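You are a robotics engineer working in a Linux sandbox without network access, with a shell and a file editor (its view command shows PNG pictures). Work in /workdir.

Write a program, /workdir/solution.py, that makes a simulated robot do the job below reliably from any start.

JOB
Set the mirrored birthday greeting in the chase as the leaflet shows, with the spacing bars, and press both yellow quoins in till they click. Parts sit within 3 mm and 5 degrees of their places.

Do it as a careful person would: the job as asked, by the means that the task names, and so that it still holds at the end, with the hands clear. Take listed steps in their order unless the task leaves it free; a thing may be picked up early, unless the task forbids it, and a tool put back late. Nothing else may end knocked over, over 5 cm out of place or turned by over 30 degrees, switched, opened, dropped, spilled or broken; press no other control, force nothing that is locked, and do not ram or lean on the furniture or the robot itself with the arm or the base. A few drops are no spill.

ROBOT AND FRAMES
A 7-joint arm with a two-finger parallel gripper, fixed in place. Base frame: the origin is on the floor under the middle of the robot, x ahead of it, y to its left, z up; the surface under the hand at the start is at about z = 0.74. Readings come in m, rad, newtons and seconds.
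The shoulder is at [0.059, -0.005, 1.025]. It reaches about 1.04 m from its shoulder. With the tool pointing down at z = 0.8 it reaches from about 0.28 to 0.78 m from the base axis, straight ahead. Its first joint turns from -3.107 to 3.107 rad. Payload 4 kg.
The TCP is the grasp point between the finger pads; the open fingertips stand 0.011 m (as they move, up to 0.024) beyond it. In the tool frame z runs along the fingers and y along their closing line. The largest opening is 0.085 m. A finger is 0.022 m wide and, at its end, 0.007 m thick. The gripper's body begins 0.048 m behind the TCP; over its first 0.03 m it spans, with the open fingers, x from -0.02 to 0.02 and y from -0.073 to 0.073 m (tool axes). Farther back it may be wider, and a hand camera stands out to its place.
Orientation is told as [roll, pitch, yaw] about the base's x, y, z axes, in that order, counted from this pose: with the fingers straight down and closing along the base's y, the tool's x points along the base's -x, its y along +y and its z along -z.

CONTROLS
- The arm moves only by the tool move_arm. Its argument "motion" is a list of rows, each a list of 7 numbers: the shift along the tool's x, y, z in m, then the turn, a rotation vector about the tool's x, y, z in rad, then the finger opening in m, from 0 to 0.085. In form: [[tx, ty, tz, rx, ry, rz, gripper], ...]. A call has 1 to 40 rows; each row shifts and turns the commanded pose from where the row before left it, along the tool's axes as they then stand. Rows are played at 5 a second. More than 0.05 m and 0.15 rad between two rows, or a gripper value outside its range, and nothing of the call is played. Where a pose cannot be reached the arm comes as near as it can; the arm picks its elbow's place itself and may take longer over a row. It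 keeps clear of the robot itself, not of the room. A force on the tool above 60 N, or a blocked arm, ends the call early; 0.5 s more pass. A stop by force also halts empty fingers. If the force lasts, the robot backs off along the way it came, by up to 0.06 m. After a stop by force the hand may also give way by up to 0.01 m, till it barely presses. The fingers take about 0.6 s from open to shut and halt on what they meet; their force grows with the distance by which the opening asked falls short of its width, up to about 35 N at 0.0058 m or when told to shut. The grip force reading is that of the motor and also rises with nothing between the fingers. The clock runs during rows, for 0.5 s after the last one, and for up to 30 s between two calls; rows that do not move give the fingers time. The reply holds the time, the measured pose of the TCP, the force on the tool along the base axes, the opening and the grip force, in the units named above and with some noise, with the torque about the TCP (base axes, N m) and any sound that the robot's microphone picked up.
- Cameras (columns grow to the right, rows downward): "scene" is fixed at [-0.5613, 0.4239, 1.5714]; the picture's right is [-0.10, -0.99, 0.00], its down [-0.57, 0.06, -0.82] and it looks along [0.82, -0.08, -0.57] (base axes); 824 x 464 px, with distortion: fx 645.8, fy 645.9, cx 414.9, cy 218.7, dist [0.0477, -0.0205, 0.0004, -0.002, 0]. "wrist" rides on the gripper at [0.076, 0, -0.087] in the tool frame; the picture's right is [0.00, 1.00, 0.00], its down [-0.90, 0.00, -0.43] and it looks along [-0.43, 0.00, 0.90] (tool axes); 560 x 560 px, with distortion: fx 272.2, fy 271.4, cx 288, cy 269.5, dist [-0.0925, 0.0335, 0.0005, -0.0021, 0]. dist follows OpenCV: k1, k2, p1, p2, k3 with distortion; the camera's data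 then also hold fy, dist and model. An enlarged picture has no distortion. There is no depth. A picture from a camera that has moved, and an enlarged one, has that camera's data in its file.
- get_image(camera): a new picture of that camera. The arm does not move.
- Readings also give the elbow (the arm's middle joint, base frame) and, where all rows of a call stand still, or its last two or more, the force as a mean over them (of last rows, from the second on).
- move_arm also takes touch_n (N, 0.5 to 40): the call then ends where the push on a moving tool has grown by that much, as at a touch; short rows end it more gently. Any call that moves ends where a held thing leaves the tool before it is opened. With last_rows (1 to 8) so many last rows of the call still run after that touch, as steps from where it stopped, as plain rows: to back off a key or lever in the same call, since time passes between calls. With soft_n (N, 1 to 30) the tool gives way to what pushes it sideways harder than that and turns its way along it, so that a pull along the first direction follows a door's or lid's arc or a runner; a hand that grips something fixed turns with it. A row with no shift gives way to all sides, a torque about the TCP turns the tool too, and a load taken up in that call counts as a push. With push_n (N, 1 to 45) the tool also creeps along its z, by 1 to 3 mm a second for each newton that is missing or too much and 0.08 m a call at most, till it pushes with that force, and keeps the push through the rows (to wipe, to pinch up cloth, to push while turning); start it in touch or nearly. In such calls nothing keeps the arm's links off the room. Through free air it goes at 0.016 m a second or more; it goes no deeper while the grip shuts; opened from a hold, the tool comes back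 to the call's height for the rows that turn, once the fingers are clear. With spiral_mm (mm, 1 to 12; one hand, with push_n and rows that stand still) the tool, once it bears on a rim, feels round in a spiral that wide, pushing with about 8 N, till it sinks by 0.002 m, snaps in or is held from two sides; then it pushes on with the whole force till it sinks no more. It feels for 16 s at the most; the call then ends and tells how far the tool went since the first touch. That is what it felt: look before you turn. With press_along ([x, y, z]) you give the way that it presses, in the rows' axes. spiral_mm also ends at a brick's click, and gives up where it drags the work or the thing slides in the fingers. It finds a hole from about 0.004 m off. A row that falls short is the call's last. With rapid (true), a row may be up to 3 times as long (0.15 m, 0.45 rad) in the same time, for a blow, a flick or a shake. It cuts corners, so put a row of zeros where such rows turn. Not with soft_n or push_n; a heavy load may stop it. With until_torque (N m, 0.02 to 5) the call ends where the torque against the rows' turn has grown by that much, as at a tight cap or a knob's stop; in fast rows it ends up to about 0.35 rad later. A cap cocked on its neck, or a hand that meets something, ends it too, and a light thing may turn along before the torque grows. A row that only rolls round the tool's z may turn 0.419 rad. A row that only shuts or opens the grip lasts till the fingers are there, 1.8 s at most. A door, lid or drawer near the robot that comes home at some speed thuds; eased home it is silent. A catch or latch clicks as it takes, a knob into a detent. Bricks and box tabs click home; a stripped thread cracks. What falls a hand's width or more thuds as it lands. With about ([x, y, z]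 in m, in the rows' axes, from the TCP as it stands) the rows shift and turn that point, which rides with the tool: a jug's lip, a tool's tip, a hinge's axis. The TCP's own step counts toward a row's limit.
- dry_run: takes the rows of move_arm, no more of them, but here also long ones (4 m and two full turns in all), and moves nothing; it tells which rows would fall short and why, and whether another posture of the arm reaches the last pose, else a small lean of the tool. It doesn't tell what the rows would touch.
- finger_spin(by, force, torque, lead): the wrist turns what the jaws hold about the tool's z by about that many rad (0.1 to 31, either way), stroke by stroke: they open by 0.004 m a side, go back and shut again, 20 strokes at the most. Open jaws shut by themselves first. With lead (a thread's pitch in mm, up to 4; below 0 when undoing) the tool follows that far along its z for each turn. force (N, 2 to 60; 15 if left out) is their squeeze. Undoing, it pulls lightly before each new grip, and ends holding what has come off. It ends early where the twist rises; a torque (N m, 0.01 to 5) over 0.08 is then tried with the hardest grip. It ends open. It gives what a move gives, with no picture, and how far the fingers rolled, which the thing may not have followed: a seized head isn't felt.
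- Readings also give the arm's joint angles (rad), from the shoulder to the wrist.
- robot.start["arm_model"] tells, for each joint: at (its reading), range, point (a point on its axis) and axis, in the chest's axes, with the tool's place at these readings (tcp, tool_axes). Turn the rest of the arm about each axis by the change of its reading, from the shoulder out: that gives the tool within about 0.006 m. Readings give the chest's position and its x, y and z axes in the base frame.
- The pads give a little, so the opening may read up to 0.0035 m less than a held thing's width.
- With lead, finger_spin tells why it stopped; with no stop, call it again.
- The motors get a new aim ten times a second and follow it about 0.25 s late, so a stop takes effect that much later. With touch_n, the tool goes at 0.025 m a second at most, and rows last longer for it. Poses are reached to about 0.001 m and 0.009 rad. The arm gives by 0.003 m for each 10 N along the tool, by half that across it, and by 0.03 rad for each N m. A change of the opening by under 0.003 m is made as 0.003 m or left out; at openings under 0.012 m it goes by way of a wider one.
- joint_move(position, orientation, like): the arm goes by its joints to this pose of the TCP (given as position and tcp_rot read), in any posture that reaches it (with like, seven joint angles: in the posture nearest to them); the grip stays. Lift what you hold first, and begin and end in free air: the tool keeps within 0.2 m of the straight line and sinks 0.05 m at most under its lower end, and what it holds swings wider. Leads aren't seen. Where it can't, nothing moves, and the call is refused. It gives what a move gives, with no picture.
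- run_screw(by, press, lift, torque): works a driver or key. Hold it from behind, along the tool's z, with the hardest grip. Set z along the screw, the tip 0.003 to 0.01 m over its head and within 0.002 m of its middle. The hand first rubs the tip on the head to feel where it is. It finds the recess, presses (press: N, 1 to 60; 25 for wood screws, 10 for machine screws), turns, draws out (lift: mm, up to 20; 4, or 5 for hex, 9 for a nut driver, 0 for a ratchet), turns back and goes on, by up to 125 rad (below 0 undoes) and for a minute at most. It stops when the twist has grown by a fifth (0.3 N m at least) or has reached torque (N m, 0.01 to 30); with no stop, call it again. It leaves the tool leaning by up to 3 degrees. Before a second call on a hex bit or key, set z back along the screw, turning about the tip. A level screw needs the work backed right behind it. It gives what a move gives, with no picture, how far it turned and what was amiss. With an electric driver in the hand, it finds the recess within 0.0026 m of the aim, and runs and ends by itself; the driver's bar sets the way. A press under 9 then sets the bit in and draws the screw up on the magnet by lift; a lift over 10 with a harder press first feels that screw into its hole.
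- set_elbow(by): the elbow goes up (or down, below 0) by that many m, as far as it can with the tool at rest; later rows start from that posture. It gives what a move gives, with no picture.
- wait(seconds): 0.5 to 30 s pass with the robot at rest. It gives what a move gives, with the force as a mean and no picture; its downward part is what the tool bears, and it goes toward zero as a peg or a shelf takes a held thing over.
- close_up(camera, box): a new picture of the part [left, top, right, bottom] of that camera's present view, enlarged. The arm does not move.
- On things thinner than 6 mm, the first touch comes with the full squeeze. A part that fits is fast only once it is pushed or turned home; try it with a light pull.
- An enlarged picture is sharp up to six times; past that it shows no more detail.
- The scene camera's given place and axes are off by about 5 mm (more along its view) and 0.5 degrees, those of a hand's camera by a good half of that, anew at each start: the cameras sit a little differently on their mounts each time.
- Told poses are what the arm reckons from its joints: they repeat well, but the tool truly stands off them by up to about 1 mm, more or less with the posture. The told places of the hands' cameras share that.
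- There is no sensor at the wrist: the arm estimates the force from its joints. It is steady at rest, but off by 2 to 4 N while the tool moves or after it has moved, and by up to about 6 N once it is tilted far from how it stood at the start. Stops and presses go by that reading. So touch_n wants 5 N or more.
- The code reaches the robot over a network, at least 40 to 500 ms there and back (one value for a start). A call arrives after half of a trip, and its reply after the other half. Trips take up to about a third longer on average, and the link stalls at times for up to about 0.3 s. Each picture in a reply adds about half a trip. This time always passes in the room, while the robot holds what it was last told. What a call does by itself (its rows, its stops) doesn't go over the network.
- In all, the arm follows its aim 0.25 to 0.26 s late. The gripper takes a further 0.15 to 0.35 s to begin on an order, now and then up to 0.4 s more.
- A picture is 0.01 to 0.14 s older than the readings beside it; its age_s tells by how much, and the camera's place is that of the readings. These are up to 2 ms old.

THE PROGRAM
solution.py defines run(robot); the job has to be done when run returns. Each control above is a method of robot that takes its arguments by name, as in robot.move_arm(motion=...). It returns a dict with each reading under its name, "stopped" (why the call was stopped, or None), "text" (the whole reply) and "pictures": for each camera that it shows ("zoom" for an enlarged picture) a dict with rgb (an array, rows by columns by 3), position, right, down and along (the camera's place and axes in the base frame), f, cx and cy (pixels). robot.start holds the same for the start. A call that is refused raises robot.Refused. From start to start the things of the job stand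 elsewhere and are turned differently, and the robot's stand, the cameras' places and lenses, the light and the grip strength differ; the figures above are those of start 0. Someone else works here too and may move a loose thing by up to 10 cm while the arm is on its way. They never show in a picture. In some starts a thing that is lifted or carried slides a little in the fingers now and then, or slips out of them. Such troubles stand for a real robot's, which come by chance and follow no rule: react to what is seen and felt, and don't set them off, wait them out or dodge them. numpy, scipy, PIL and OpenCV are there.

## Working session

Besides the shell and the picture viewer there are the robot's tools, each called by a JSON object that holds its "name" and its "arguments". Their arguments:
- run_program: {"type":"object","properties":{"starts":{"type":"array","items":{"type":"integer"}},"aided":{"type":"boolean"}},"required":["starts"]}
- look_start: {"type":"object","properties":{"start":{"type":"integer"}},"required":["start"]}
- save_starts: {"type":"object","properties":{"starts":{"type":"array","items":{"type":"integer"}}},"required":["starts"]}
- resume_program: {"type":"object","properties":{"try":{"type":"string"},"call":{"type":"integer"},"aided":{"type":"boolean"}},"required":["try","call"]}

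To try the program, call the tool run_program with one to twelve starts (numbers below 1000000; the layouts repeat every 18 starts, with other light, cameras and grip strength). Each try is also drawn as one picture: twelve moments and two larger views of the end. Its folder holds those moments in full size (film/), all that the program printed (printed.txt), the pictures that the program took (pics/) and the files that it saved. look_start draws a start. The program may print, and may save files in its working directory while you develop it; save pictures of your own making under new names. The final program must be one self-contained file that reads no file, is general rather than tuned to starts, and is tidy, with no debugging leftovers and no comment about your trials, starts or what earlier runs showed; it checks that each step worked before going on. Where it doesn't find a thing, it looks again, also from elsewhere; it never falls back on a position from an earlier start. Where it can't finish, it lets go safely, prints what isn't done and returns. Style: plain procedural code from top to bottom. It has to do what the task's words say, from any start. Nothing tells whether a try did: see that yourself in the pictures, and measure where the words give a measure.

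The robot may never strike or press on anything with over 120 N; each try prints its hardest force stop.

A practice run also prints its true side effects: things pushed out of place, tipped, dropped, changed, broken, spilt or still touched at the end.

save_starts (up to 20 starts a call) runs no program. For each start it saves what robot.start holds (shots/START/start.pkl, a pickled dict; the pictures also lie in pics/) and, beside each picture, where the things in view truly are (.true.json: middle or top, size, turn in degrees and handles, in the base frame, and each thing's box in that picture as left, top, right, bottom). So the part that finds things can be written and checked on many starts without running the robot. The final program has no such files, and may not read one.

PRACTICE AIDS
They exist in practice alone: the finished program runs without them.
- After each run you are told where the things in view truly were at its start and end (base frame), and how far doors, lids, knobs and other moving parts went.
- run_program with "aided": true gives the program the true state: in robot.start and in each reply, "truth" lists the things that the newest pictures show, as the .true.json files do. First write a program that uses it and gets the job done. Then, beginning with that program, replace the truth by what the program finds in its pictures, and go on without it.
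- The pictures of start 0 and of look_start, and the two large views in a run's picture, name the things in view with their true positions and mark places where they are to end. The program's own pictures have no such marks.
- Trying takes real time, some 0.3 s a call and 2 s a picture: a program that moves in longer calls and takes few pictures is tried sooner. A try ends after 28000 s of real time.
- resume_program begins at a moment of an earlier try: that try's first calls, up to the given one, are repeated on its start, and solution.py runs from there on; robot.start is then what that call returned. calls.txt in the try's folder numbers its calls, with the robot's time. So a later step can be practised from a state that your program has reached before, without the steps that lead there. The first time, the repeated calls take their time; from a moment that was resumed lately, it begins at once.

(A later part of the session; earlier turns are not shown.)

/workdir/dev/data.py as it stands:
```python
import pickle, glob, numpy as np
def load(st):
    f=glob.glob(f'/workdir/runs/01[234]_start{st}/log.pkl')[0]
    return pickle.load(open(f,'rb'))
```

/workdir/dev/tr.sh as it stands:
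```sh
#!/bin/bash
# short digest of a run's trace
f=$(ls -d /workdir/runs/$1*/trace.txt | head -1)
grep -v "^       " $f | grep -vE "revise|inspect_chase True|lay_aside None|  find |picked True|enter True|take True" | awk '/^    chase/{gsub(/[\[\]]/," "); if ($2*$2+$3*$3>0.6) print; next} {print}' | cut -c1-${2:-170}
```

```bash
cd /workdir/dev && awk '/^STEP 44 /,0' /workdir/runs/023_start47/trace.txt | grep -v "^       " | cut -c1-330 | head -50; cat t14.py
```

```text
STEP 44 call 636 slot 8 B None None cpu 59
    revise [155, 156] 0.14 0.4s 20 > 20 B:0.70 at(435.9,594.6,11.1) y-120.8 t92
    revise [155, 156, 157, 158] 0.14 0.3s 20 > 20 P:0.70 at(435.8,594.8,12.3) y-147.2 t91
    revise [155, 156, 157, 158, 159, 160] 0.14 1.1s 20 > 20 P:0.69 at(435.9,594.9,11.7) y-128.5 t91
  examine P:0.69 at(435.9,594.9,11.7) y-128.5 t91
    revise [161, 162] 0.14 0.2s 20 > 20 R:0.70 at(792.1,-70.3,11.4) y-49.9 t0
  examine R:0.70 at(792.1,-70.3,11.4) y-49.9 t0
    revise [163, 164] 0.14 0.2s 20 > 20 I:0.71 at(235.3,382.9,11.0) y107.4 t0
  examine I:0.71 at(235.3,382.9,11.0) y107.4 t0
    revise [165, 166] 0.14 0.4s 20 > 20 Y:0.83 at(405.1,461.8,19.8) y-144.8 t0
  examine Y:0.83 at(405.1,461.8,19.8) y-144.8 t0
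    revise [167, 168] 0.14 0.3s 20 > 20 D:0.76 at(689.0,222.6,17.7) y-86.6 t21
  examine D:0.76 at(689.0,222.6,17.7) y-86.6 t21
    revise [169, 170] 0.14 0.7s 20 > 20 T:0.75 at(177.8,441.1,11.0) y-93.4 t3
  examine T:0.75 at(177.8,441.1,11.0) y-93.4 t3
    revise [171, 172, 173, 174] 0.56 2.7s 20 > 20 red:0.75 at(640.4,131.1,15.6) y77.4 t2 | quo:0.59 at(724.2,13.7,17.0) y-24.5 t89 | sil:0.59 at(903.1,142.3,7.4) y126.9 t0 | D:0.54 at(689.2,223.0,17.1) y-86.7 t21 | quo:0.49 at(726.6,-116.6,7.0) y123.7 t180 | T:0.43 at(792.2,-69.6,9.4) y-146.5 t90
    revise [175, 176, 177, 178] 0.56 3.2s 20 > 20 P:0.70 at(436.0,596.0,9.9) y169.4 t90 | T:0.59 at(177.0,442.1,9.7) y-92.9 t1 | A:0.59 at(346.1,364.3,18.7) y-44.8 t2 | Y:0.56 at(404.7,462.3,19.1) y35.2 t179 | H:0.45 at(366.6,618.5,18.9) y-111.3 t0 | I:0.41 at(234.5,383.3,9.4) y107.3 t1
    revise [179, 180] 0.14 0.4s 20 > 20 H:0.84 at(366.6,617.4,19.8) y-111.1 t0
  examine H:0.84 at(366.6,617.4,19.8) y-111.1 t0
    revise [181, 182] 0.14 0.4s 20 > 20 A:0.85 at(347.1,364.4,19.8) y-44.0 t0
  examine A:0.85 at(347.1,364.4,19.8) y-44.0 t0
    revise [183, 184] 0.30 0.2s 20 > 20 quo:0.71 at(723.7,13.5,17.5) y-23.8 t2 | red:0.70 at(640.3,130.9,16.0) y77.1 t1 | D:0.68 at(689.1,222.8,17.7) y-86.7 t20
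    revise [185, 186] 0.30 0.4s 20 > 20 Y:0.87 at(404.8,462.0,19.6) y-144.6 t1 | A:0.81 at(346.6,364.4,19.5) y-44.2 t1
    revise [187, 188] 0.30 1.2s 20 > 21 P:1.03 in(7.1,40.0,6.5) y0.0 t0 | P:1.01 in(-14.0,39.9,6.5) y-0.1 t0 | *:1.00 in(-66.7,39.8,6.5) y-0.0 t0 | Y:1.00 in(-37.5,39.8,6.5) y-0.3 t0 | H:0.99 in(56.7,40.0,6.5) y-0.1 t0 | *:0.97 in(83.8,40.0,6.5) y0.1 t0 | A:0.96 in(31.2,39.9,6.5) y-0.3 t0 | bro:0.76 in(8.2,15.8,3.0) y179.9 t0 | 
    revise [189, 190] 0.14 0.1s 21 > 20 
    revise [191, 192] 0.34 0.4s 20 > 20 Y:0.82 at(404.8,461.9,20.4) y-144.6 t2 | A:0.73 at(346.9,364.7,20.4) y-43.9 t1
  examine None
    revise [193, 194] 0.30 0.5s 20 > 20 red:0.79 at(640.7,130.3,15.8) y76.9 t3
    revise [195, 196] 0.30 1.1s 20 > 21 T:0.72 at(177.4,441.9,10.6) y-93.1 t1 | I:0.67 at(234.8,383.0,10.1) y107.6 t0 | I:0.33 at(123.2,357.2,30.6) y179.8 t133
    revise [197, 198] 0.14 0.7s 21 > 21 H:0.23 at(157.0,292.7,15.3) y-45.9 t175
    revise [199, 200] 0.34 1.1s 21 > 22 T:0.76 at(177.7,442.2,10.5) y-93.3 t0 | I:0.67 at(235.0,383.2,10.5) y107.3 t0 | *:0.41 at(105.2,507.9,10.2) y134.9 t178 | A:0.29 at(198.4,196.1,32.7) y134.9 t162
  examine None
    revise [201, 202] 0.14 0.4s 22 > 21 
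    revise [203, 204] 0.34 1.0s 21 > 21 
  examine None
    revise [205, 206] 0.14 1.9s 21 > 21 D:0.33 at(62.1,508.3,16.6) y45.2 t165
    revise [207, 208] 0.34 1.2s 21 > 21 T:0.73 at(177.6,441.5,9.6) y-93.3 t1 | I:0.59 at(235.0,382.3,9.2) y107.2 t1 | Y:0.25 at(100.6,522.1,15.0) y135.0 t168
  examine None
    revise [209, 210] 0.14 2.3s 21 > 22 Y:0.31 at(104.0,576.5,12.3) y43.8 t173 | D:0.23 at(67.5,553.2,12.0) y45.3 t161
    revise [211, 212] 0.34 1.2s 22 > 22 T:0.71 at(177.5,441.7,10.0) y-93.1 t1 | I:0.60 at(235.0,382.7,9.8) y107.3 t1 | *:0.40 at(130.2,648.3,15.0) y-44.9 t173 | *:0.29 at(101.2,528.2,15.4) y-44.6 t168
  examine None
    revise [213, 214] 0.14 0.4s 22 > 21 
    revise [215, 216] 0.34 0.7s 21 > 22 A:0.27 at(152.6,596.6,9.3) y45.5 t175 | *:0.25 at(174.6,770.0,18.2) y55.7 t169
  examine None
    revise [217, 218] 0.14 0.5s 22 > 22 H:0.22 at(172.1,697.7,19.6) y-21.8 t90
    revise [219, 220] 0.34 0.6s 22 > 21 
  examine None
    revise [221, 222] 0.14 0.8s 21 > 21 H:0.20 at(132.4,581.0,17.6) y-47.8 t173
    revise [221, 222, 223, 224] 0.14 0.4s 21 > 20 
    revise [225, 226] 0.34 0.7s 20 > 21 T:0.73 at(177.3,441.8,10.5) y-93.3 t0 | A:0.24 at(147.2,578.4,14.3) y135.6 t174
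exec(open('/workdir/dev/off.py').read())
open_log(sys.argv[1]); ims=[]
for i in map(int,sys.argv[2:]):
    k=[j for j,e in enumerate(EV) if e['what']=='view' and e['id']==i][0]
    nxt=[e for e in EV[k+1:] if 'S' in e]
    if EV[k-1]['what']=='load':
        at(EV[k-1]); v=W_(i); S['robot']=None; snap=lambda p: v; check_load()
        th=[(S['held']['kind'],joined(S['tool'],S['held']['pose']))]
    else:
        e=[e for e in nxt if e['what']=='revise'][0]; at(e); V=[W_(j) for j in e['ids']]; revise(V,e['middle'],e['span']); v=W_(i); th=S['things']
    im=draw(v,th,560/v['image'].shape[0]); cv2.putText(im,str(i),(5,20),0,.7,(0,255,255),2); ims.append(im)
sheet(ims,3 if len(ims)>4 or len(ims)==3 else 2)
```

```bash
cd /workdir/dev && ./tr.sh 023_start36 190 | grep -vE "push_for|drag_for" | head -120
```

```text
  gauge (np.True_, np.float64(0.7400652884029539), array([-2.68, -3.22, -3.56]), array([0.55, 0.29, 0.75]))
STEP 0 call 61 slot 0 * None None cpu 16
  examine *:0.79 at(435.8,406.2,20.6) y-79.2 t0
  pick *:0.79 at(435.8,406.2,20.6) y-79.2 t0 lean 0 w 36 open 54 askew 0 tip [0.  0.  0.5]
    load 27 True shift [0.59 0.83 1.71] turn [ 0.03  1.03 -0.22]
  enter False
    load 28 True shift [-0.09  0.03  0.16] turn [ 0.02  0.13 -0.22]
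    chase  -66.49  -0.2   -1.24
STEP 1 call 88 slot 0 * None None cpu 18
  examine *:0.76 at(733.8,-144.1,11.4) y147.8 t0
  pick *:0.76 at(733.8,-144.1,11.4) y147.8 t0 lean 0 w 36 open 54 askew 0 tip [0.  0.  0.5]
    load 37 True shift [-0.81  0.93  1.17] turn [0.   0.66 0.15]
STEP 2 call 107 slot 0 * *:0.95 in(76.7,27.6,6.5) y0.4 t0 [ -6.94 -12.13  -0.  ] cpu 19
STEP 3 call 120 slot 1 H None None cpu 20
  examine H:0.83 at(306.5,549.5,20.0) y-32.3 t0
  pick H:0.83 at(306.5,549.5,20.0) y-32.3 t0 lean 0 w 36 open 54 askew 0 tip [0.  0.  0.5]
    load 44 True shift [1.28 0.71 0.66] turn [0.   0.17 0.13]
STEP 4 call 138 slot 1 H H:0.88 in(49.6,27.8,6.5) y-0.2 t0 [ -6.98 -11.83  -0.  ] cpu 21
STEP 5 call 150 slot 1 H H:0.93 in(56.7,38.1,6.5) y-0.0 t0 [ 0.16 -1.47 -0.  ] cpu 21
STEP 6 call 158 slot 2 A None None cpu 22
  examine A:0.86 at(401.4,539.9,20.3) y139.7 t0
  pick A:0.86 at(401.4,539.9,20.3) y139.7 t0 lean 0 w 36 open 54 askew 0 tip [0.  0.  0.5]
    load 53 True shift [-2.22  0.55  1.01] turn [0.01 1.13 0.04]
STEP 7 call 177 slot 2 A A:0.91 in(23.7,27.6,6.5) y0.0 t0 [ -7.33 -12.    -0.  ] cpu 23
STEP 8 call 190 slot 3 P None None cpu 24
  examine P:0.83 at(217.8,526.4,20.1) y12.9 t0
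  pick P:0.83 at(217.8,526.4,20.1) y12.9 t0 lean 0 w 36 open 54 askew 0 tip [0.  0.  0.5]
    load 60 True shift [ 0.97  0.77 -0.26] turn [ 0.01  0.65 -0.12]
STEP 9 call 210 slot 3 P P:0.90 in(-0.2,27.9,6.5) y0.0 t0 [ -7.19 -11.69  -0.  ] cpu 25
STEP 10 call 223 slot 4 P None None cpu 26
  examine P:0.61 at(617.6,15.6,16.3) y-175.6 t19
  pick P:0.61 at(617.6,15.6,16.3) y-175.6 t19 lean 19 w 36 open 54 askew 0 tip [0.  0.  0.5]
    load 67 True shift [-0.83  0.8  -0.12] turn [0.   0.39 0.07]
STEP 11 call 242 slot 4 P P:0.97 in(-21.5,27.4,6.5) y-0.2 t0 [ -7.58 -12.28  -0.  ] cpu 27
STEP 12 call 254 slot 5 Y None None cpu 27
  examine Y:0.76 at(345.8,439.1,20.7) y147.9 t5
  pick Y:0.76 at(345.8,439.1,20.7) y147.9 t5 lean 5 w 36 open 54 askew 0 tip [0.  0.  0.5]
    load 74 True shift [-0.38  0.8   1.25] turn [-0.01  5.44  0.26]
    load 75 True shift [ 0.36 -0.2   0.1 ] turn [-0.01  0.1   0.07]
STEP 13 call 275 slot 5 Y Y:1.04 in(-44.9,27.6,6.5) y0.5 t0 [ -7.51 -12.07  -0.  ] cpu 29
STEP 14 call 288 slot 6 * None None cpu 30
  examine *:0.84 at(610.1,83.1,20.2) y179.8 t0
  pick *:0.84 at(610.1,83.1,20.2) y179.8 t0 lean 0 w 36 open 54 askew 0 tip [0.  0.  0.5]
    load 82 True shift [-0.66  1.    0.51] turn [0.01 0.95 0.08]
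STEP 15 call 306 slot 6 * *:0.95 in(-72.0,28.3,6.5) y0.6 t0 [ -6.66 -11.41  -0.  ] cpu 31
STEP 16 call 315 slot 6 * *:1.01 in(-71.5,37.5,6.5) y0.4 t0 [-6.1  -2.2  -0.01] cpu 31
STEP 17 call 323 slot 6 * *:1.01 in(-71.5,40.1,6.5) y-0.1 t0 [-6.03  0.45 -0.01] cpu 32
  examine bro:0.73 at(809.2,153.2,15.6) y135.9 t1
  pick bro:0.73 at(809.2,153.2,15.6) y135.9 t1 lean 15 w 12 open 30 askew 0 tip [20.  0.  4.]
    load 91 True shift [ 0.63  0.79 -0.9 ] turn [0.   0.06 0.47]
    load 92 True shift [-0.02 -0.03  0.69] turn [ 0.   -1.   -0.08]
STEP 18 call 345 slot 6 * *:1.11 in(-71.5,40.0,6.5) y-0.1 t0 [-6.01  0.36 -0.01] cpu 33
STEP 19 call 353 slot 6 * *:0.99 in(-71.6,39.9,6.5) y-0.0 t0 [-6.09  0.32 -0.01] cpu 34
  examine B:0.80 at(415.1,486.0,20.2) y-25.3 t0
  pick B:0.80 at(415.1,486.0,20.2) y-25.3 t0 lean 0 w 36 open 54 askew 0 tip [0.  0.  0.5]
    load 99 True shift [1.5  0.48 0.05] turn [ 0.01  0.71 -0.02]
STEP 20 call 374 slot 6 * *:1.03 in(-71.4,39.9,6.5) y0.1 t0 [-5.95  0.29 -0.01] cpu 36
STEP 21 call 386 slot 6 * *:1.01 in(-71.5,40.0,6.5) y0.0 t0 [-5.98  0.37 -0.01] cpu 36
  examine I:0.70 at(186.4,426.5,6.4) y100.2 t90
  pick I:0.70 at(186.4,426.5,6.4) y100.2 t90 lean 0 w 21 open 39 askew 0 tip [0.5 0.  0. ]
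  enter False
    load 110 True shift [-0.79  0.02 -0.1 ] turn [-0.    0.86  0.03]
STEP 22 call 416 slot 6 * *:1.05 in(-71.5,39.9,6.5) y0.1 t0 [-6.    0.33 -0.01] cpu 40
  examine I:0.71 at(404.3,459.3,15.4) y51.7 t90
  pick I:0.71 at(404.3,459.3,15.4) y51.7 t90 lean 0 w 36 open 54 askew 0 tip [2. 0. 0.]
  enter False
    load 119 True shift [-0.94  0.    0.77] turn [ 0.01 -0.8  -0.27]
STEP 23 call 445 slot 6 * *:1.04 in(-71.5,39.9,6.5) y0.1 t0 [-5.98  0.33 -0.01] cpu 44
  examine I:0.75 at(404.2,458.2,15.7) y20.9 t90
  pick I:0.75 at(404.2,458.2,15.7) y20.9 t90 lean 0 w 36 open 54 askew 0 tip [2. 0. 0.]
  enter False
    load 126 True shift [0.53 0.2  0.54] turn [-0.   -0.52  0.06]
STEP 24 call 469 slot 6 * *:1.06 in(-71.5,40.0,6.5) y0.1 t0 [-6.01  0.38 -0.01] cpu 47
  examine I:0.77 at(403.4,458.4,15.4) y12.1 t90
  pick I:0.77 at(403.4,458.4,15.4) y12.1 t90 lean 1 w 36 open 54 askew 0 tip [2. 0. 0.]
  enter False
    load 135 True shift [-1.07 -0.    0.  ] turn [-0.   -0.86  0.05]
STEP 25 call 495 slot 6 * *:1.01 in(-71.5,40.1,6.5) y0.1 t0 [-6.05  0.48 -0.01] cpu 50
  examine I:0.78 at(404.1,458.0,15.4) y-15.3 t90
  pick I:0.78 at(404.1,458.0,15.4) y-15.3 t90 lean 0 w 36 open 54 askew 0 tip [2. 0. 0.]
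  enter False
    load 142 True shift [-0.05 -0.   -0.09] turn [-0.01 -0.38  0.15]
STEP 26 call 517 slot 6 * *:1.04 in(-71.5,39.9,6.5) y-0.0 t0 [-6.04  0.32 -0.01] cpu 53
  examine I:0.69 at(404.0,458.5,15.3) y44.8 t90
  pick I:0.69 at(404.0,458.5,15.3) y44.8 t90 lean 0 w 36 open 54 askew 0 tip [2. 0. 0.]
  enter False
    load 151 True shift [-0.03  0.25  0.74] turn [-0.   -0.53  0.02]
STEP 27 call 544 slot 6 * *:1.00 in(-71.5,40.0,6.5) y-0.0 t0 [-5.98  0.34 -0.01] cpu 57
  examine I:0.73 at(404.4,458.4,15.4) y27.1 t90
  pick I:0.73 at(404.4,458.4,15.4) y27.1 t90 lean 0 w 36 open 54 askew 0 tip [2. 0. 0.]
  enter False
    load 158 True shift [0.05 0.21 0.5 ] turn [-0.   -0.23  0.04]
STEP 28 call 567 slot 6 * *:1.05 in(-71.5,39.9,6.5) y0.1 t0 [-5.99  0.33 -0.01] cpu 60
  examine I:0.77 at(403.4,458.3,15.6) y25.5 t90
  pick I:0.77 at(403.4,458.3,15.6) y25.5 t90 lean 0 w 36 open 54 askew 0 tip [2. 0. 0.]
  enter False
    load 165 True shift [-0.03  0.   -0.08] turn [ 0.   -0.61 -0.07]
STEP 29 call 590 slot 6 * *:1.02 in(-71.6,40.0,6.5) y-0.1 t0 [-6.1   0.36 -0.01] cpu 63
  examine I:0.75 at(404.3,459.0,15.4) y-2.3 t90
  pick I:0.75 at(404.3,459.0,15.4) y-2.3 t90 lean 0 w 36 open 54 askew 0 tip [2. 0. 0.]
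  enter False
    load 172 True shift [-1.08 -0.    0.16] turn [-0.   -0.5   0.02]
STEP 30 call 611 slot 6 * *:1.06 in(-71.5,39.9,6.5) y-0.0 t0 [-6.03  0.33 -0.01] cpu 67
  examine I:0.78 at(404.9,458.4,15.3) y-7.7 t90
  pick I:0.78 at(404.9,458.4,15.3) y-7.7 t90 lean 0 w 36 open 54 askew 0 tip [0.5 0.  0. ]
  enter False
    load 179 True shift [-0.25  0.3   0.18] turn [ 0.   -0.43 -0.02]
STEP 31 call 633 slot 6 * *:1.08 in(-71.4,39.9,6.5) y-0.1 t0 [-5.98  0.32 -0.01] cpu 70
  examine I:0.79 at(403.5,458.8,15.6) y6.8 t90
  pick I:0.79 at(403.5,458.8,15.6) y6.8 t90 lean 1 w 36 open 54 askew 0 tip [2. 0. 0.]
  enter False
    load 186 True shift [0.12 0.28 0.32] turn [ 0.   -0.51 -0.07]
STEP 32 call 655 slot 6 * *:1.06 in(-71.5,40.0,6.5) y-0.0 t0 [-6.02  0.36 -0.01] cpu 73
  examine I:0.76 at(404.0,458.3,15.7) y-36.7 t90
  pick I:0.76 at(404.0,458.3,15.7) y-36.7 t90 lean 0 w 36 open 54 askew 0 tip [2. 0. 0.]
  enter False
    load 193 True shift [0.63 0.29 0.36] turn [ 0.01  0.29 -0.12]
STEP 33 call 678 slot 6 * *:1.07 in(-71.5,39.9,6.5) y0.0 t0 [-5.99  0.31 -0.01] cpu 76
  examine I:0.74 at(404.4,458.3,15.5) y40.4 t91
  pick I:0.74 at(404.4,458.3,15.5) y40.4 t91 lean 1 w 36 open 54 askew 0 tip [2. 0. 0.]
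```

```bash
cd /workdir/dev && cat p3_search.py
```

```text
# ---------------------------------------------------------------- searching pictures for things

CELL = 1.5 * MM
SURE, PLAUSIBLE = 0.55, 0.2  # merits of a fit


def colour_map(view, colour, known):
    """How much each pixel has a colour, and which pixels are neither fingers nor one of the known boxes."""
    blur = 0.6 * MM * view["f"] / (view["pose"][1][2] - S["table"])
    image = cv2.GaussianBlur(view["image"], (0, 0), blur)
    if colour == "grey":
        slopes = np.gradient(np.log(image + 10), axis=(0, 1))
        value = ramp(norm(np.hypot(*slopes)) * blur, 0.008, 0.07)
    else:
        value = ramp(likeness(image, colour), 0.05, 0.7)
    return value, view["mask"] * uncovered(view, known)


def level_grid(middle, count, cell, height):
    ticks = (np.arange(count) - (count - 1) / 2) * cell
    return np.stack([*np.meshgrid(middle[0] + ticks, middle[1] + ticks), np.full((count, count), height)], -1)


def plan_of(views, maps, grid):
    """The mean of the views' colour maps at the points of a grid, where more than one view holds them."""
    total, count = np.zeros((2, *grid.shape[:2]), np.float32)
    for view, (value, unknown) in zip(views, maps):
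        pixels = project(view, grid)
        total += sample(value * unknown, pixels) * framed(view, pixels)
        count += framed(view, pixels)
    return total / np.maximum(count, 1) * (count >= min(2, len(views)))


def peaks(answer, least, width):
    return list(zip(*np.nonzero((answer > least) & (answer == cv2.dilate(answer, np.ones((width, width)))))))


def template(kind, R):
    """Weights that answer to the top of a level shape in a plan of its colour (of edges, if it is grey)."""
    half, drawn = SHAPES[kind]["half"][:2], SHAPES[kind]["drawn"]
    reach = np.ceil(abs(R[:2, :2]) @ half / CELL).astype(int) + 4

    def mask(polygons, width=0):
        canvas = np.zeros(2 * reach[::-1] + 1, np.uint8)
        corners = [np.int32((polygon @ R[:2, :2].T / CELL + reach) * 16) for polygon in polygons]
        if width:
            cv2.polylines(canvas, corners, True, 1, width, shift=4)
        else:
            cv2.fillPoly(canvas, corners, 1, shift=4)
        return np.float32(canvas / canvas.sum())

    def grown(length):
        return [oblong(-1, 1, -1, 1) * (half + length)]

    if SHAPES[kind]["colour"] == "grey":
        return 1.2 * (mask(grown(0) + drawn, 1) - mask(grown(-4 * MM) + grown(5 * MM), 1))
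    return mask(grown(-CELL)) - 0.8 * mask(grown(4.5 * MM), 2)


def level_poses(kind, views, maps, middle, span, levels):
    """Rough poses of a bar or the chase in a square, the likeliest first."""
    half, least, found, kept = SHAPES[kind]["half"], 0.1 if SHAPES[kind]["colour"] == "grey" else 0.25, [], []
    grids = [level_grid(middle, int(span / CELL), CELL, level + 2 * half[2]) for level in levels]
    plans = [(grid, plan) for grid in grids for plan in [plan_of(views, maps, grid)] if plan.sum() > 100]
    for angle in np.arange(0, np.pi, 4.5 * MM / norm(half)) if plans else ():
        weights = template(kind, about_z(angle))
        for grid, plan in plans:
            answer = cv2.filter2D(plan, -1, weights, borderType=cv2.BORDER_CONSTANT)
            found += [(answer[at], angle, grid[at] - half[2] * UP) for at in peaks(answer, least, 15)]
    for _, angle, centre in sorted(found, key=lambda guess: -guess[0]):
        if len(kept) < 5 and not any(norm(centre - other) < 8 * MM and abs(angle - its) < 0.15 for its, other in kept):
            kept.append((angle, centre))
    return [(about_z(angle + spin), centre) for angle, centre in kept for spin in (0, np.pi)[:1 + (kind == "chase")]]


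def patches_of(views, maps, middle, span):
    """The middles of patches of a colour that have the size of a block, the strongest first."""
    grid = level_grid(middle, int(span / CELL), CELL, S["table"] + 0.02)
    plan = cv2.morphologyEx(plan_of(views, maps, grid), cv2.MORPH_CLOSE, np.ones((9, 9)))
    broad = cv2.morphologyEx(cv2.GaussianBlur(plan, (0, 0), 4), cv2.MORPH_OPEN, np.ones((37, 37)))
    answer = cv2.GaussianBlur(cv2.morphologyEx(plan - broad, cv2.MORPH_OPEN, np.ones((5, 5))), (0, 0), 4)
    return [grid[at] for at in sorted(peaks(answer, 0.4, 13), key=lambda at: -answer[at])]


@lru_cache(maxsize=None)
def ways_to_lie(kind):
    """Turns in which a small part may lie, level or leaning; its unmarked spots so turned; their faces and areas."""
    shape, compass = SHAPES[kind], [about_z(step * np.pi / 12) for step in range(24)]
    leans = [LEVEL] + [turn(0.42 * about_z(step * np.pi / 3)[0]) for step in range(6)]
    turns = np.array([lean @ R for lean in leans for R in compass]
                     + [R @ turn(axis * np.pi) for axis in (X / 2, Y / 2, X) for R in compass], np.float32)
    area = np.prod(shape["half"]) / (abs(shape["normals"]) @ shape["half"]) / (shape["normals"] @ shape["normals"].T > 0).sum(0)
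    plain = (shape["normals"][:, 2] < 1) | (sample(shape["stamp"], on_stamp(shape["spots"][None]))[0] < 0.4)
    return turns, turns @ np.float32(shape["spots"][plain].T), np.float32(shape["normals"][plain].T * area[plain])


def small_poses(kinds, views, maps, middle, highest):
    """Rough kinds and poses of a small part near a point: those that explain most of its colour in the views."""
    cell, size, play = 2.5 * MM, 24, 9
    heights = np.arange(S["table"] + 7 * MM, highest + 0.02, 3.5 * MM)
    gains = dict.fromkeys(kinds, 0)
    for view, (value, unknown) in zip(views, maps):
        ray, gain = np.float32(unit(view["pose"][1] - middle)), (2 * value - 1) * unknown
        plans = np.array([sample(gain, project(view, level_grid(middle, size + play - 1, cell, z))) for z in heights])
        windows = np.lib.stride_tricks.sliding_window_view(plans, (size, size), (1, 2)).reshape(-1, size * size)
        for kind in gains:
            turns, spots, faces = ways_to_lie(kind)
            at = np.clip((spots[:, :2] - spots[:, 2:] * (ray[:2] / ray[2])[:, None]) / cell + size / 2, 0, size - 1).astype(int)
            index = (np.arange(len(turns))[:, None] * size + at[:, 1]) * size + at[:, 0]
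            shown = np.bincount(index.ravel(), np.maximum(ray @ turns @ faces, 0).ravel(), len(turns) * size * size)
            gains[kind] = gains[kind] + np.float32(shown.reshape(len(turns), -1)) @ windows.T
    centres = np.array([level_grid(middle, play, cell, z) for z in heights]).reshape(-1, 3)
    found = []
    for kind, gain in gains.items():
        turns = ways_to_lie(kind)[0]
        foot = centres[:, 2] - (abs(turns[:, 2]) @ SHAPES[kind]["half"])[:, None]
        gain = gain * (foot > S["table"] - 3 * MM) * (foot < highest + 3 * MM)
        for group in (turns[:, 2, 2] > 0.95, abs(turns[:, 2, 2] - 0.9) < 0.05, turns[:, 2, 2] < 0.5):
            i, j = np.unravel_index(np.argmax(gain * group[:, None]), gain.shape)
            found.append((gain[i, j], kind, (turn(turn_vector(turns[i])), centres[j])))
    return [guess[1:] for guess in sorted(found, key=lambda guess: -guess[0])[:5]]


def is_upright(kind, R):
    return max(R[2] @ twin[:, 2] for twin in SHAPES[kind]["same"]) > 0.72


def in_view(kind, pose, views):
    """The share of a thing's corners that at least two of the views frame."""
    corners = corners_of(body(kind, pose))
    return (sum(framed(view, project(view, corners)) for view in views) >= min(2, len(views))).mean()


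def agreement(kind, pose, views, boxes):
    return match(kind, pose, views, boxes) * ramp(misfit(kind, pose, views, boxes), 0.55, 0.0)


def appraised(kind, pose, views, radii, boxes, held_by=FREE):
    """A thing fitted to the views, with its merit from 0 to 1; lying the right way up is the likelier case."""
    boxes = near(boxes, pose[1], SHAPES[kind]["half"].max() + 0.03)
    if kind == "silver bar" and held_by is FREE:  # its top alone doesn't tell how it is rolled
        across = unit(np.cross(UP, pose[0][:, 0]))
        pose = np.c_[pose[0][:, 0], across, np.cross(pose[0][:, 0], across)], pose[1]
        held_by = stiffness([0.02, 0.02, 0.02, 1e-3, 1, 1], pose[0])
    pose = fit(kind, pose, views, radii, held_by, boxes)
    merit = agreement(kind, pose, views, boxes)
    merit *= 1.0 if is_upright(kind, pose[0]) else 0.93 if pose[0][2, 2] > -0.7 else 0.85
    merit *= ramp(bottom(body(kind, pose)) - S["table"], -0.012, -0.005) * ramp(in_view(kind, pose, views), 0.2, 0.7)
    return {"kind": kind, "pose": pose, "merit": merit}


def is_sure(thing):
    """A bare or narrow face also fits a part of a larger block, so it has to fit better to convince."""
    plain = thing["kind"] == "I" or not is_upright(thing["kind"], thing["pose"][0])
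    return thing["merit"] > SURE + 0.1 * plain


def best_of(things):
    return max(things, key=lambda thing: thing["merit"])


def reconsidered(thing, kinds, views, boxes):
    """The best reading of a box that was found: of all the kinds, and their turns, that would about fill it."""
    (R, centre), shape = thing["pose"], SHAPES[thing["kind"]]
    close, readings = near(boxes, centre, shape["half"].max() + 0.03), []
    for kind in sorted({thing["kind"], *kinds}):
        for Q in SHAPES[kind]["turns"]:
            change = abs(Q) @ SHAPES[kind]["half"] - shape["half"]
            if SHAPES[kind]["colour"] == shape["colour"] and abs(change).max() < 2.8 * MM:
                readings.append((misfit(kind, (R @ Q, centre), views, close) + 10 * norm(change), kind, R @ Q))
    readings.sort(key=lambda reading: reading[0])
    return best_of([thing] + [appraised(kind, (Q, centre), views, NEAR, boxes) for _, kind, Q in readings[:4]])


def identified(guesses, kinds, views, boxes):
    """The best thing that comes of some rough kinds and poses."""
    things = []
    for kind, pose in guesses:
        things.append(appraised(kind, pose, views, WIDE, boxes))
        if is_sure(things[-1]):
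            break
    thing = best_of(things)
    return reconsidered(thing, kinds, views, boxes) if thing["merit"] > 0.1 else thing


def bodies(things):
    return [body(thing["kind"], thing["pose"]) for thing in things]


def overlaps(kind, pose, boxes, depth=3 * MM):
    return bool(boxes) and gaps([body(kind, pose, False)], boxes).min() < -depth


def search(kinds, views, middle, span, levels, fixtures, known):
    """Things of these kinds in a square, apart from the known ones; fixtures and known things are boxes."""
    found = []
    for colour in ("red", "brown", "yellow", "wood", "grey"):
        wanted, tried = sorted({kind for kind in kinds if SHAPES[kind]["colour"] == colour}), []
        for _ in range(2 if colour in ("wood", "yellow") else 1) if wanted else ():
            maps = [colour_map(view, colour, known + bodies(filter(is_sure, found))) for view in views]
            if "bar" in wanted[0]:
                groups = [[(wanted[0], pose) for pose in level_poses(wanted[0], views, maps, middle, span, levels)]]
            else:
                points = [point for point in patches_of(views, maps, middle, span)
                          if not near(S["tall"], point, 5 * MM) and all(norm(point - other) > 0.01 for other in tried)]
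                tried += points
                groups = (small_poses(wanted, views, maps, point, max(levels)) for point in points)
            for guesses in filter(None, groups):
                found.append(identified(guesses, wanted, views, fixtures + known + bodies(filter(is_sure, found))))
    return found


def without_clashes(things, boxes):
    """The plausible things, the best first, but for those that would stand inside a better one or a box."""
    kept = []
    for thing in sorted(things, key=lambda thing: -thing["merit"]):
        if thing["merit"] > PLAUSIBLE and not overlaps(thing["kind"], thing["pose"], boxes + bodies(kept), 4 * MM):
            kept.append(thing)
    return kept


def near(boxes, point, distance):
    return [box for box in boxes if norm(np.maximum(abs((point - box[1]) @ box[0]) - box[2], 0)) < distance]


def find_mats(views, middle, span):
    cell = span / 400
    grid = level_grid(middle, 400, cell, S["table"] + MAT)
    plan = plan_of(views, [colour_map(view, "green", []) for view in views], grid)
    green = cv2.morphologyEx(np.uint8(plan > 0.55), cv2.MORPH_OPEN, np.ones((3, 3)))
    green = cv2.morphologyEx(green, cv2.MORPH_CLOSE, np.ones((int(0.045 / cell),) * 2))
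    mats = []
    for contour in sorted(cv2.findContours(green, cv2.RETR_EXTERNAL, cv2.CHAIN_APPROX_SIMPLE)[0], key=cv2.contourArea)[::-1]:
        centre, size, angle = cv2.minAreaRect(contour)
        if cv2.contourArea(contour) * cell ** 2 > 0.008 and max(size) * cell < 0.33:
            mats.append((about_z(np.radians(angle)), grid[0, 0] + [*np.multiply(centre, cell), -MAT / 2],
                         np.array([*np.multiply(size, cell / 2) + 4 * MM, MAT / 2])))
    return mats[:2]


def raised_points(views):
    """Features that two views share, where they stand well above the table."""
    sift, features, points = cv2.SIFT_create(contrastThreshold=0.015), [], []
    for view in views:
        keys, codes = sift.detectAndCompute(np.uint8(view["image"].mean(-1)), view["mask"])
        rays = np.c_[(cv2.KeyPoint_convert(keys) - view["centre"]) / view["f"], np.ones(len(keys))]
        features.append((view["pose"][1], unit(rays @ view["pose"][0].T), codes))
    for (a, rays_a, codes_a), (b, rays_b, codes_b) in combinations(features, 2):
        for best, second in cv2.BFMatcher().knnMatch(codes_a, codes_b, k=2):
            u, v = rays_a[best.queryIdx], rays_b[best.trainIdx]
            lengths = np.linalg.lstsq(np.c_[u, -v], b - a, rcond=None)[0]
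            p, q = a + lengths[0] * u, b + lengths[1] * v
            if best.distance < 0.8 * second.distance and norm(p - q) < 4 * MM and 0.04 < p[2] - S["table"] < 0.3:
                points.append(p)
    return np.array(points).reshape(-1, 3)


def find_leaflet(views):
    """A box round the leaflet and its stand, from the plane that its print lies in."""
    points, dice = raised_points(views), np.random.default_rng(0)
    if len(points) < 12:
        return None
    trios = points[dice.integers(len(points), size=(400, 3))]
    normals = unit(np.cross(trios[:, 1] - trios[:, 0], trios[:, 2] - trios[:, 0]))
    close = (abs(points @ normals.T - (trios[:, 0] * normals).sum(-1)) < 4 * MM) & (norm(normals[:, :2]) > 0.3)
    points = points[close[:, np.argmax(close.sum(0))]]
    middle = np.median(points, axis=0)
    points = points[norm(points - middle) < 0.35]
    if len(points) < 12:
        return None
    normal = np.linalg.svd(points - points.mean(0), full_matrices=False)[2][2]
    normal *= np.sign(normal[2])
    across = unit(np.cross(UP, normal))
    pose = np.c_[across, np.cross(normal, across), normal], points.mean(0)
    low, high = np.percentile((points - pose[1]) @ across, [1, 99])
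    foot = (S["table"] - pose[1][2]) / pose[0][2, 1]
    spare = max(0.03, (0.47 - high + low) / 2)
    return box_between(pose, [low - spare, foot, -0.15], [high + spare, foot + 0.33, 5 * MM])
```

```bash
cd /workdir/dev && cat off.py; awk '/^STEP 15 /,/^STEP 20 /' /workdir/runs/023_start36/trace.txt | cut -c1-250 | grep -vE "revise" | head -70
```

```text
import sys,time,json,glob,pickle,os
sys.path.insert(0,'/workdir/dev')
from data import load
for f in sorted(glob.glob('/workdir/dev/p[0-9]_*.py')): exec(compile(open(f).read(),f,'exec'))
np.set_printoptions(suppress=True,precision=2,linewidth=170)
def views_of(st):
    L=load(st); S['mount']=(LEVEL,np.zeros(3)); V={}
    for t,p,r,_ in L[1:]:
        pose=(Rotation.from_euler('xyz',r['tcp_rot']).as_matrix()@DOWN,np.array(r['position']))
        V.setdefault(t,[]).append(view_of(p,finger_boxes(pose,r['width'])))
    S['white']=table_tint(V['A'][0]); S['table']=0.74
    return V,L[0][3]
def open_run(name):
    global RUN
    RUN=pickle.load(open(glob.glob(f'/workdir/runs/{name}*/log.pkl')[0],'rb')); S.update(RUN['S']); return RUN
def V_(i):
    p=RUN['views'][i]; v=view_of(dict(p,rgb=cv2.imdecode(p['rgb'],1)),p['hand']); v['tool']=p['tool']; return v
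def tagged(*tags): return [V_(i) for i,p in enumerate(RUN['views']) if p['tag'] in tags]
def draw(view,things,scale=1.0,text=True,boxes=()):
    im=cv2.resize(np.uint8(view['image'][...,::-1]),None,fx=scale,fy=scale,interpolation=cv2.INTER_CUBIC if scale>=1 else cv2.INTER_AREA)
    for t in things:
        kind,pose,*q=(t['kind'],t['pose'],t.get('merit',0)) if isinstance(t,dict) else t
        P,_,s=outline(SHAPES[kind],pose,view,list(boxes))
        for u,k in zip((project(view,P)+.5)*scale-.5,s): cv2.circle(im,(int(u[0]*16),int(u[1]*16)),11,[(255,0,255),(255,255,0),(0,255,0),(0,128,255)][k],-1,cv2.LINE_AA,4)
        u=project(view,pose[1])*scale
        if text and len(P): cv2.putText(im,kind[:3]+(' %.2f'%q[0] if q else ''),(int(u[0])-20,int(u[1])-22),0,.45,(0,0,255),1,cv2.LINE_AA)
    return im
def sheet(ims,cols,name='/workdir/v/a.png'):
    ims=list(ims)
    while len(ims)%cols: ims.append(ims[0]*0)
    cv2.imwrite(name,np.vstack([np.hstack(ims[i:i+cols]) for i in range(0,len(ims),cols)]))
def truth_kind(t):
    n=t['name'].split()
    return '*' if n[0]=='star' else n[1].upper() if n[0]=='letter' else 'chase' if n[1]=='chase' else 'quoin' if n[1]=='quoin' else n[0]+' bar'
def open_log(name):
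    global EV,VIEWS
    f=open(glob.glob(f'/workdir/runs/{name}*/log.pkl')[0],'rb'); EV=[]
    while True:
        try: EV.append(pickle.load(f))
        except Exception: break
    VIEWS={e['id']:e for e in EV if e['what']=='view'}; S.update([e for e in EV if 'S' in e][-1]['S']); return EV
def W_(i):
    e=VIEWS[i]; p=e['picture']; v=view_of(dict(p,rgb=cv2.imdecode(p['rgb'],1)),e['hand']); v['tool']=e['tool']; v['id']=i; return v
def at(e):
    import copy; S.update(copy.deepcopy(e['S']))
STEP 15 call 306 slot 6 * *:0.95 in(-72.0,28.3,6.5) y0.6 t0 [ -6.66 -11.41  -0.  ] cpu 31
  push_for (0, array([-71.97,  -3.15,   3.99]), array([ 0.  , 14.55,  0.  ]), 90)
       307 move 15 t 678.2 p [-71.5  -3.5  50.7] F [0.1, -0.9, 0.0] w 0.0 j [-0.32  1.44]  
       308 set_ 0 t 679.8 p [-71.8  -3.7  51.6] F [-0.1, 0.5, 0.0] w 0.0 j [-0.07  1.51]  
       309 move 10 touch_n=7 t 682.5 p [-72.1  -2.6  23.9] F [0.4, 1.0, 0.8] w 0.0 j [-0.07  1.51]  
       310 move 12 t 685.7 p [-71.5   9.4  23.7] F [-0.3, 3.6, 0.0] w 0.0 j [-0.07  1.53]  
       311 move 6 t 687.6 p [-71.8  10.   63.4] F [2.2, 1.0, -1.0] w 0.0 j [-0.07  1.53]  
  push_for None
  drag_for None
       312 move 17 t 691.8 p [601.1 235.  912.7] F [1.3, 0.4, -0.1] w 0.0851 j [0.24 0.2 ]  
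       314 move 10 t 695.0 p [531.1 367.5 912.3] F [0.7, -0.5, -0.6] w 0.0851 j [ 0.22 -0.06]  
    chase [ 0.03 -0.02] 0.03
  inspect_chase True
STEP 16 call 315 slot 6 * *:1.01 in(-71.5,37.5,6.5) y0.4 t0 [-6.1  -2.2  -0.01] cpu 31
  push_for (0, array([-71.49,   5.99,   3.99]), array([0.  , 5.41, 0.  ]), 90)
       316 move 15 t 699.5 p [-72.2   6.1  50.8] F [0.8, -0.2, 0.0] w 0.0 j [-0.08  1.52]  
       317 move 9 touch_n=7 t 702.1 p [-71.6   6.6  23.4] F [0.7, 1.7, 1.2] w 0.0 j [-0.08  1.52]  
       318 move 7 t 704.2 p [-71.2   9.6  23.7] F [0.0, 2.4, -0.7] w 0.0 j [-0.08  1.52]  
       319 move 6 t 706.2 p [-70.9  10.1  64.1] F [1.1, 1.0, -1.1] w 0.0 j [-0.09  1.53]  
  push_for None
  drag_for None
       320 move 17 t 711.1 p [600.8 235.2 912.2] F [0.6, 1.4, -1.1] w 0.0848 j [0.22 0.19]  
       322 move 10 t 714.3 p [529.4 368.1 912.1] F [1.1, 0.9, -0.3] w 0.0848 j [ 0.21 -0.07]  
    chase [-0.   -0.09] -0.02
  inspect_chase True
STEP 17 call 323 slot 6 * *:1.01 in(-71.5,40.1,6.5) y-0.1 t0 [-6.03  0.45 -0.01] cpu 32
  push_for None
  drag_for None
       324 move 15 t 718.9 p [698.9 100.1 941.2] F [0.3, 0.8, 0.0] w 0.0848 j [ 0.48 -0.75]  
       325 set_ 0 t 720.3 p [699.  100.2 941.6] F [0.4, 0.4, -0.2] w 0.0848 j [ 0.34 -0.8 ]  
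       327 move 11 t 723.6 p [782.6 250.3 954.4] F [-0.2, 0.0, -0.2] w 0.0848 j [ 0.36 -1.  ]  
       328 set_ 0 t 724.6 p [782.5 250.1 954. ] F [-0.2, 0.1, -0.2] w 0.0848 j [ 0.36 -1.  ]  
  examine bro:0.73 at(809.2,153.2,15.6) y135.9 t1
  find bro:0.73 at(809.2,153.2,15.6) y135.9 t1
  pick bro:0.73 at(809.2,153.2,15.6) y135.9 t1 lean 15 w 12 open 30 askew 0 tip [20.  0.  4.]
       330 move 8 t 728.4 p [791.6 172.  801.2] F [0.1, 1.1, 0.2] w 0.0294 j [ 0.43 -1.04]  
       331 set_ 0 t 729.4 p [791.4 172.2 801.9] F [0.4, 1.4, 0.1] w 0.0294 j [ 0.43 -1.04]  
       332 move 7 touch_n=7 t 731.6 p [790.8 172.5 783.3] F [0.7, 1.5, -0.4] w 0.0294 j [ 0.43 -1.04]  
       333 move 3 t 733.3 p [790.8 172.5 783.3] F [0.3, 1.7, 1.2] w 0.0122 j [ 0.42 -1.03]  
       334 move 6 t 735.3 p [791.3 171.9 826.1] F [0.4, 1.0, -1.4] w 0.0122 j [ 0.42 -1.03]  
  picked True
  take True
       335 move 16 t 739.3 p [31.5 -1.1 57.2] F [0.9, 0.3, 0.4] w 0.0122 j [ 0.01 -0.05]  
    load 91 True shift [ 0.63  0.79 -0.9 ] turn [0.   0.06 0.47]
    chase [-0.25 -0.36] 0.02
       337 move 1 t 740.9 p [30.5 -2.3 56.9] F [1.6, -0.2, -0.7] w 0.0122 j [ 0.02 -0.06]  
       338 move 14 touch_n=9 t 744.4 p [30.7 -1.7 30.7] F [0.7, 1.3, 0.5] w 0.0122 j [ 0.02 -0.06]  
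    load 92 True shift [-0.02 -0.03  0.69] turn [ 0.   -1.   -0.08]
       340 move 3 t 746.7 p [30.6 -1.7 30.7] F [0.1, 1.6, 0.1] w 0.0189 j [ 0.02 -0.06]  
       341 move 5 t 748.5 p [31.2 -1.4 66.7] F [0.8, 1.5, -1.3] w 0.0189 j [ 0.02 -0.05]  
  enter True
  lay_aside None
       342 move 9 t 752.0 p [601.3 236.7 913. ] F [0.1, 2.0, -0.3] w 0.0851 j [-0.    0.08]  
       344 move 10 t 755.1 p [530.1 367.6 912.5] F [0.2, 1.6, -0.1] w 0.0851 j [-0.01 -0.17]  
    chase [0.01 0.36] -0.03
  inspect_chase True
STEP 18 call 345 slot 6 * *:1.11 in(-71.5,40.0,6.5) y-0.1 t0 [-6.01  0.36 -0.01] cpu 33
  push_for None
  drag_for None
  push_for (0, array([  4.26, -16.58,   9.5 ]), array([ 0.  , 19.98,  0.  ]), 0)
       346 move 7 t 758.3 p [  4.6 -16.6  50.2] F [-0.2, -0.8, -1.4] w 0.0 j [-0.01 -0.07]  
       347 move 7 touch_n=7 t 760.5 p [  4.2 -16.6  29.5] F [0.7, 1.4, -0.4] w 0.0 j [-0.01 -0.07]  
       348 move 14 t 764.0 p [ 4.3  1.9 30.4] F [-1.1, 0.9, -0.4] w 0.0 j [-0.01 -0.04]  
       349 move 5 t 765.8 p [ 3.8  2.5 65.3] F [0.1, -0.3, -0.8] w 0.0 j [-0.01 -0.04]  
  push_for None
  drag_for None
       350 move 9 t 769.1 p [600.7 236.1 913.2] F [-0.4, -0.7, -1.0] w 0.0851 j [-0.02  0.08]  
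       352 move 10 t 772.2 p [530.4 368.  913.7] F [-0.8, 1.0, 0.2] w 0.0851 j [-0.03 -0.18]  
    chase [0.29 0.18] 0.01
  inspect_chase True
```

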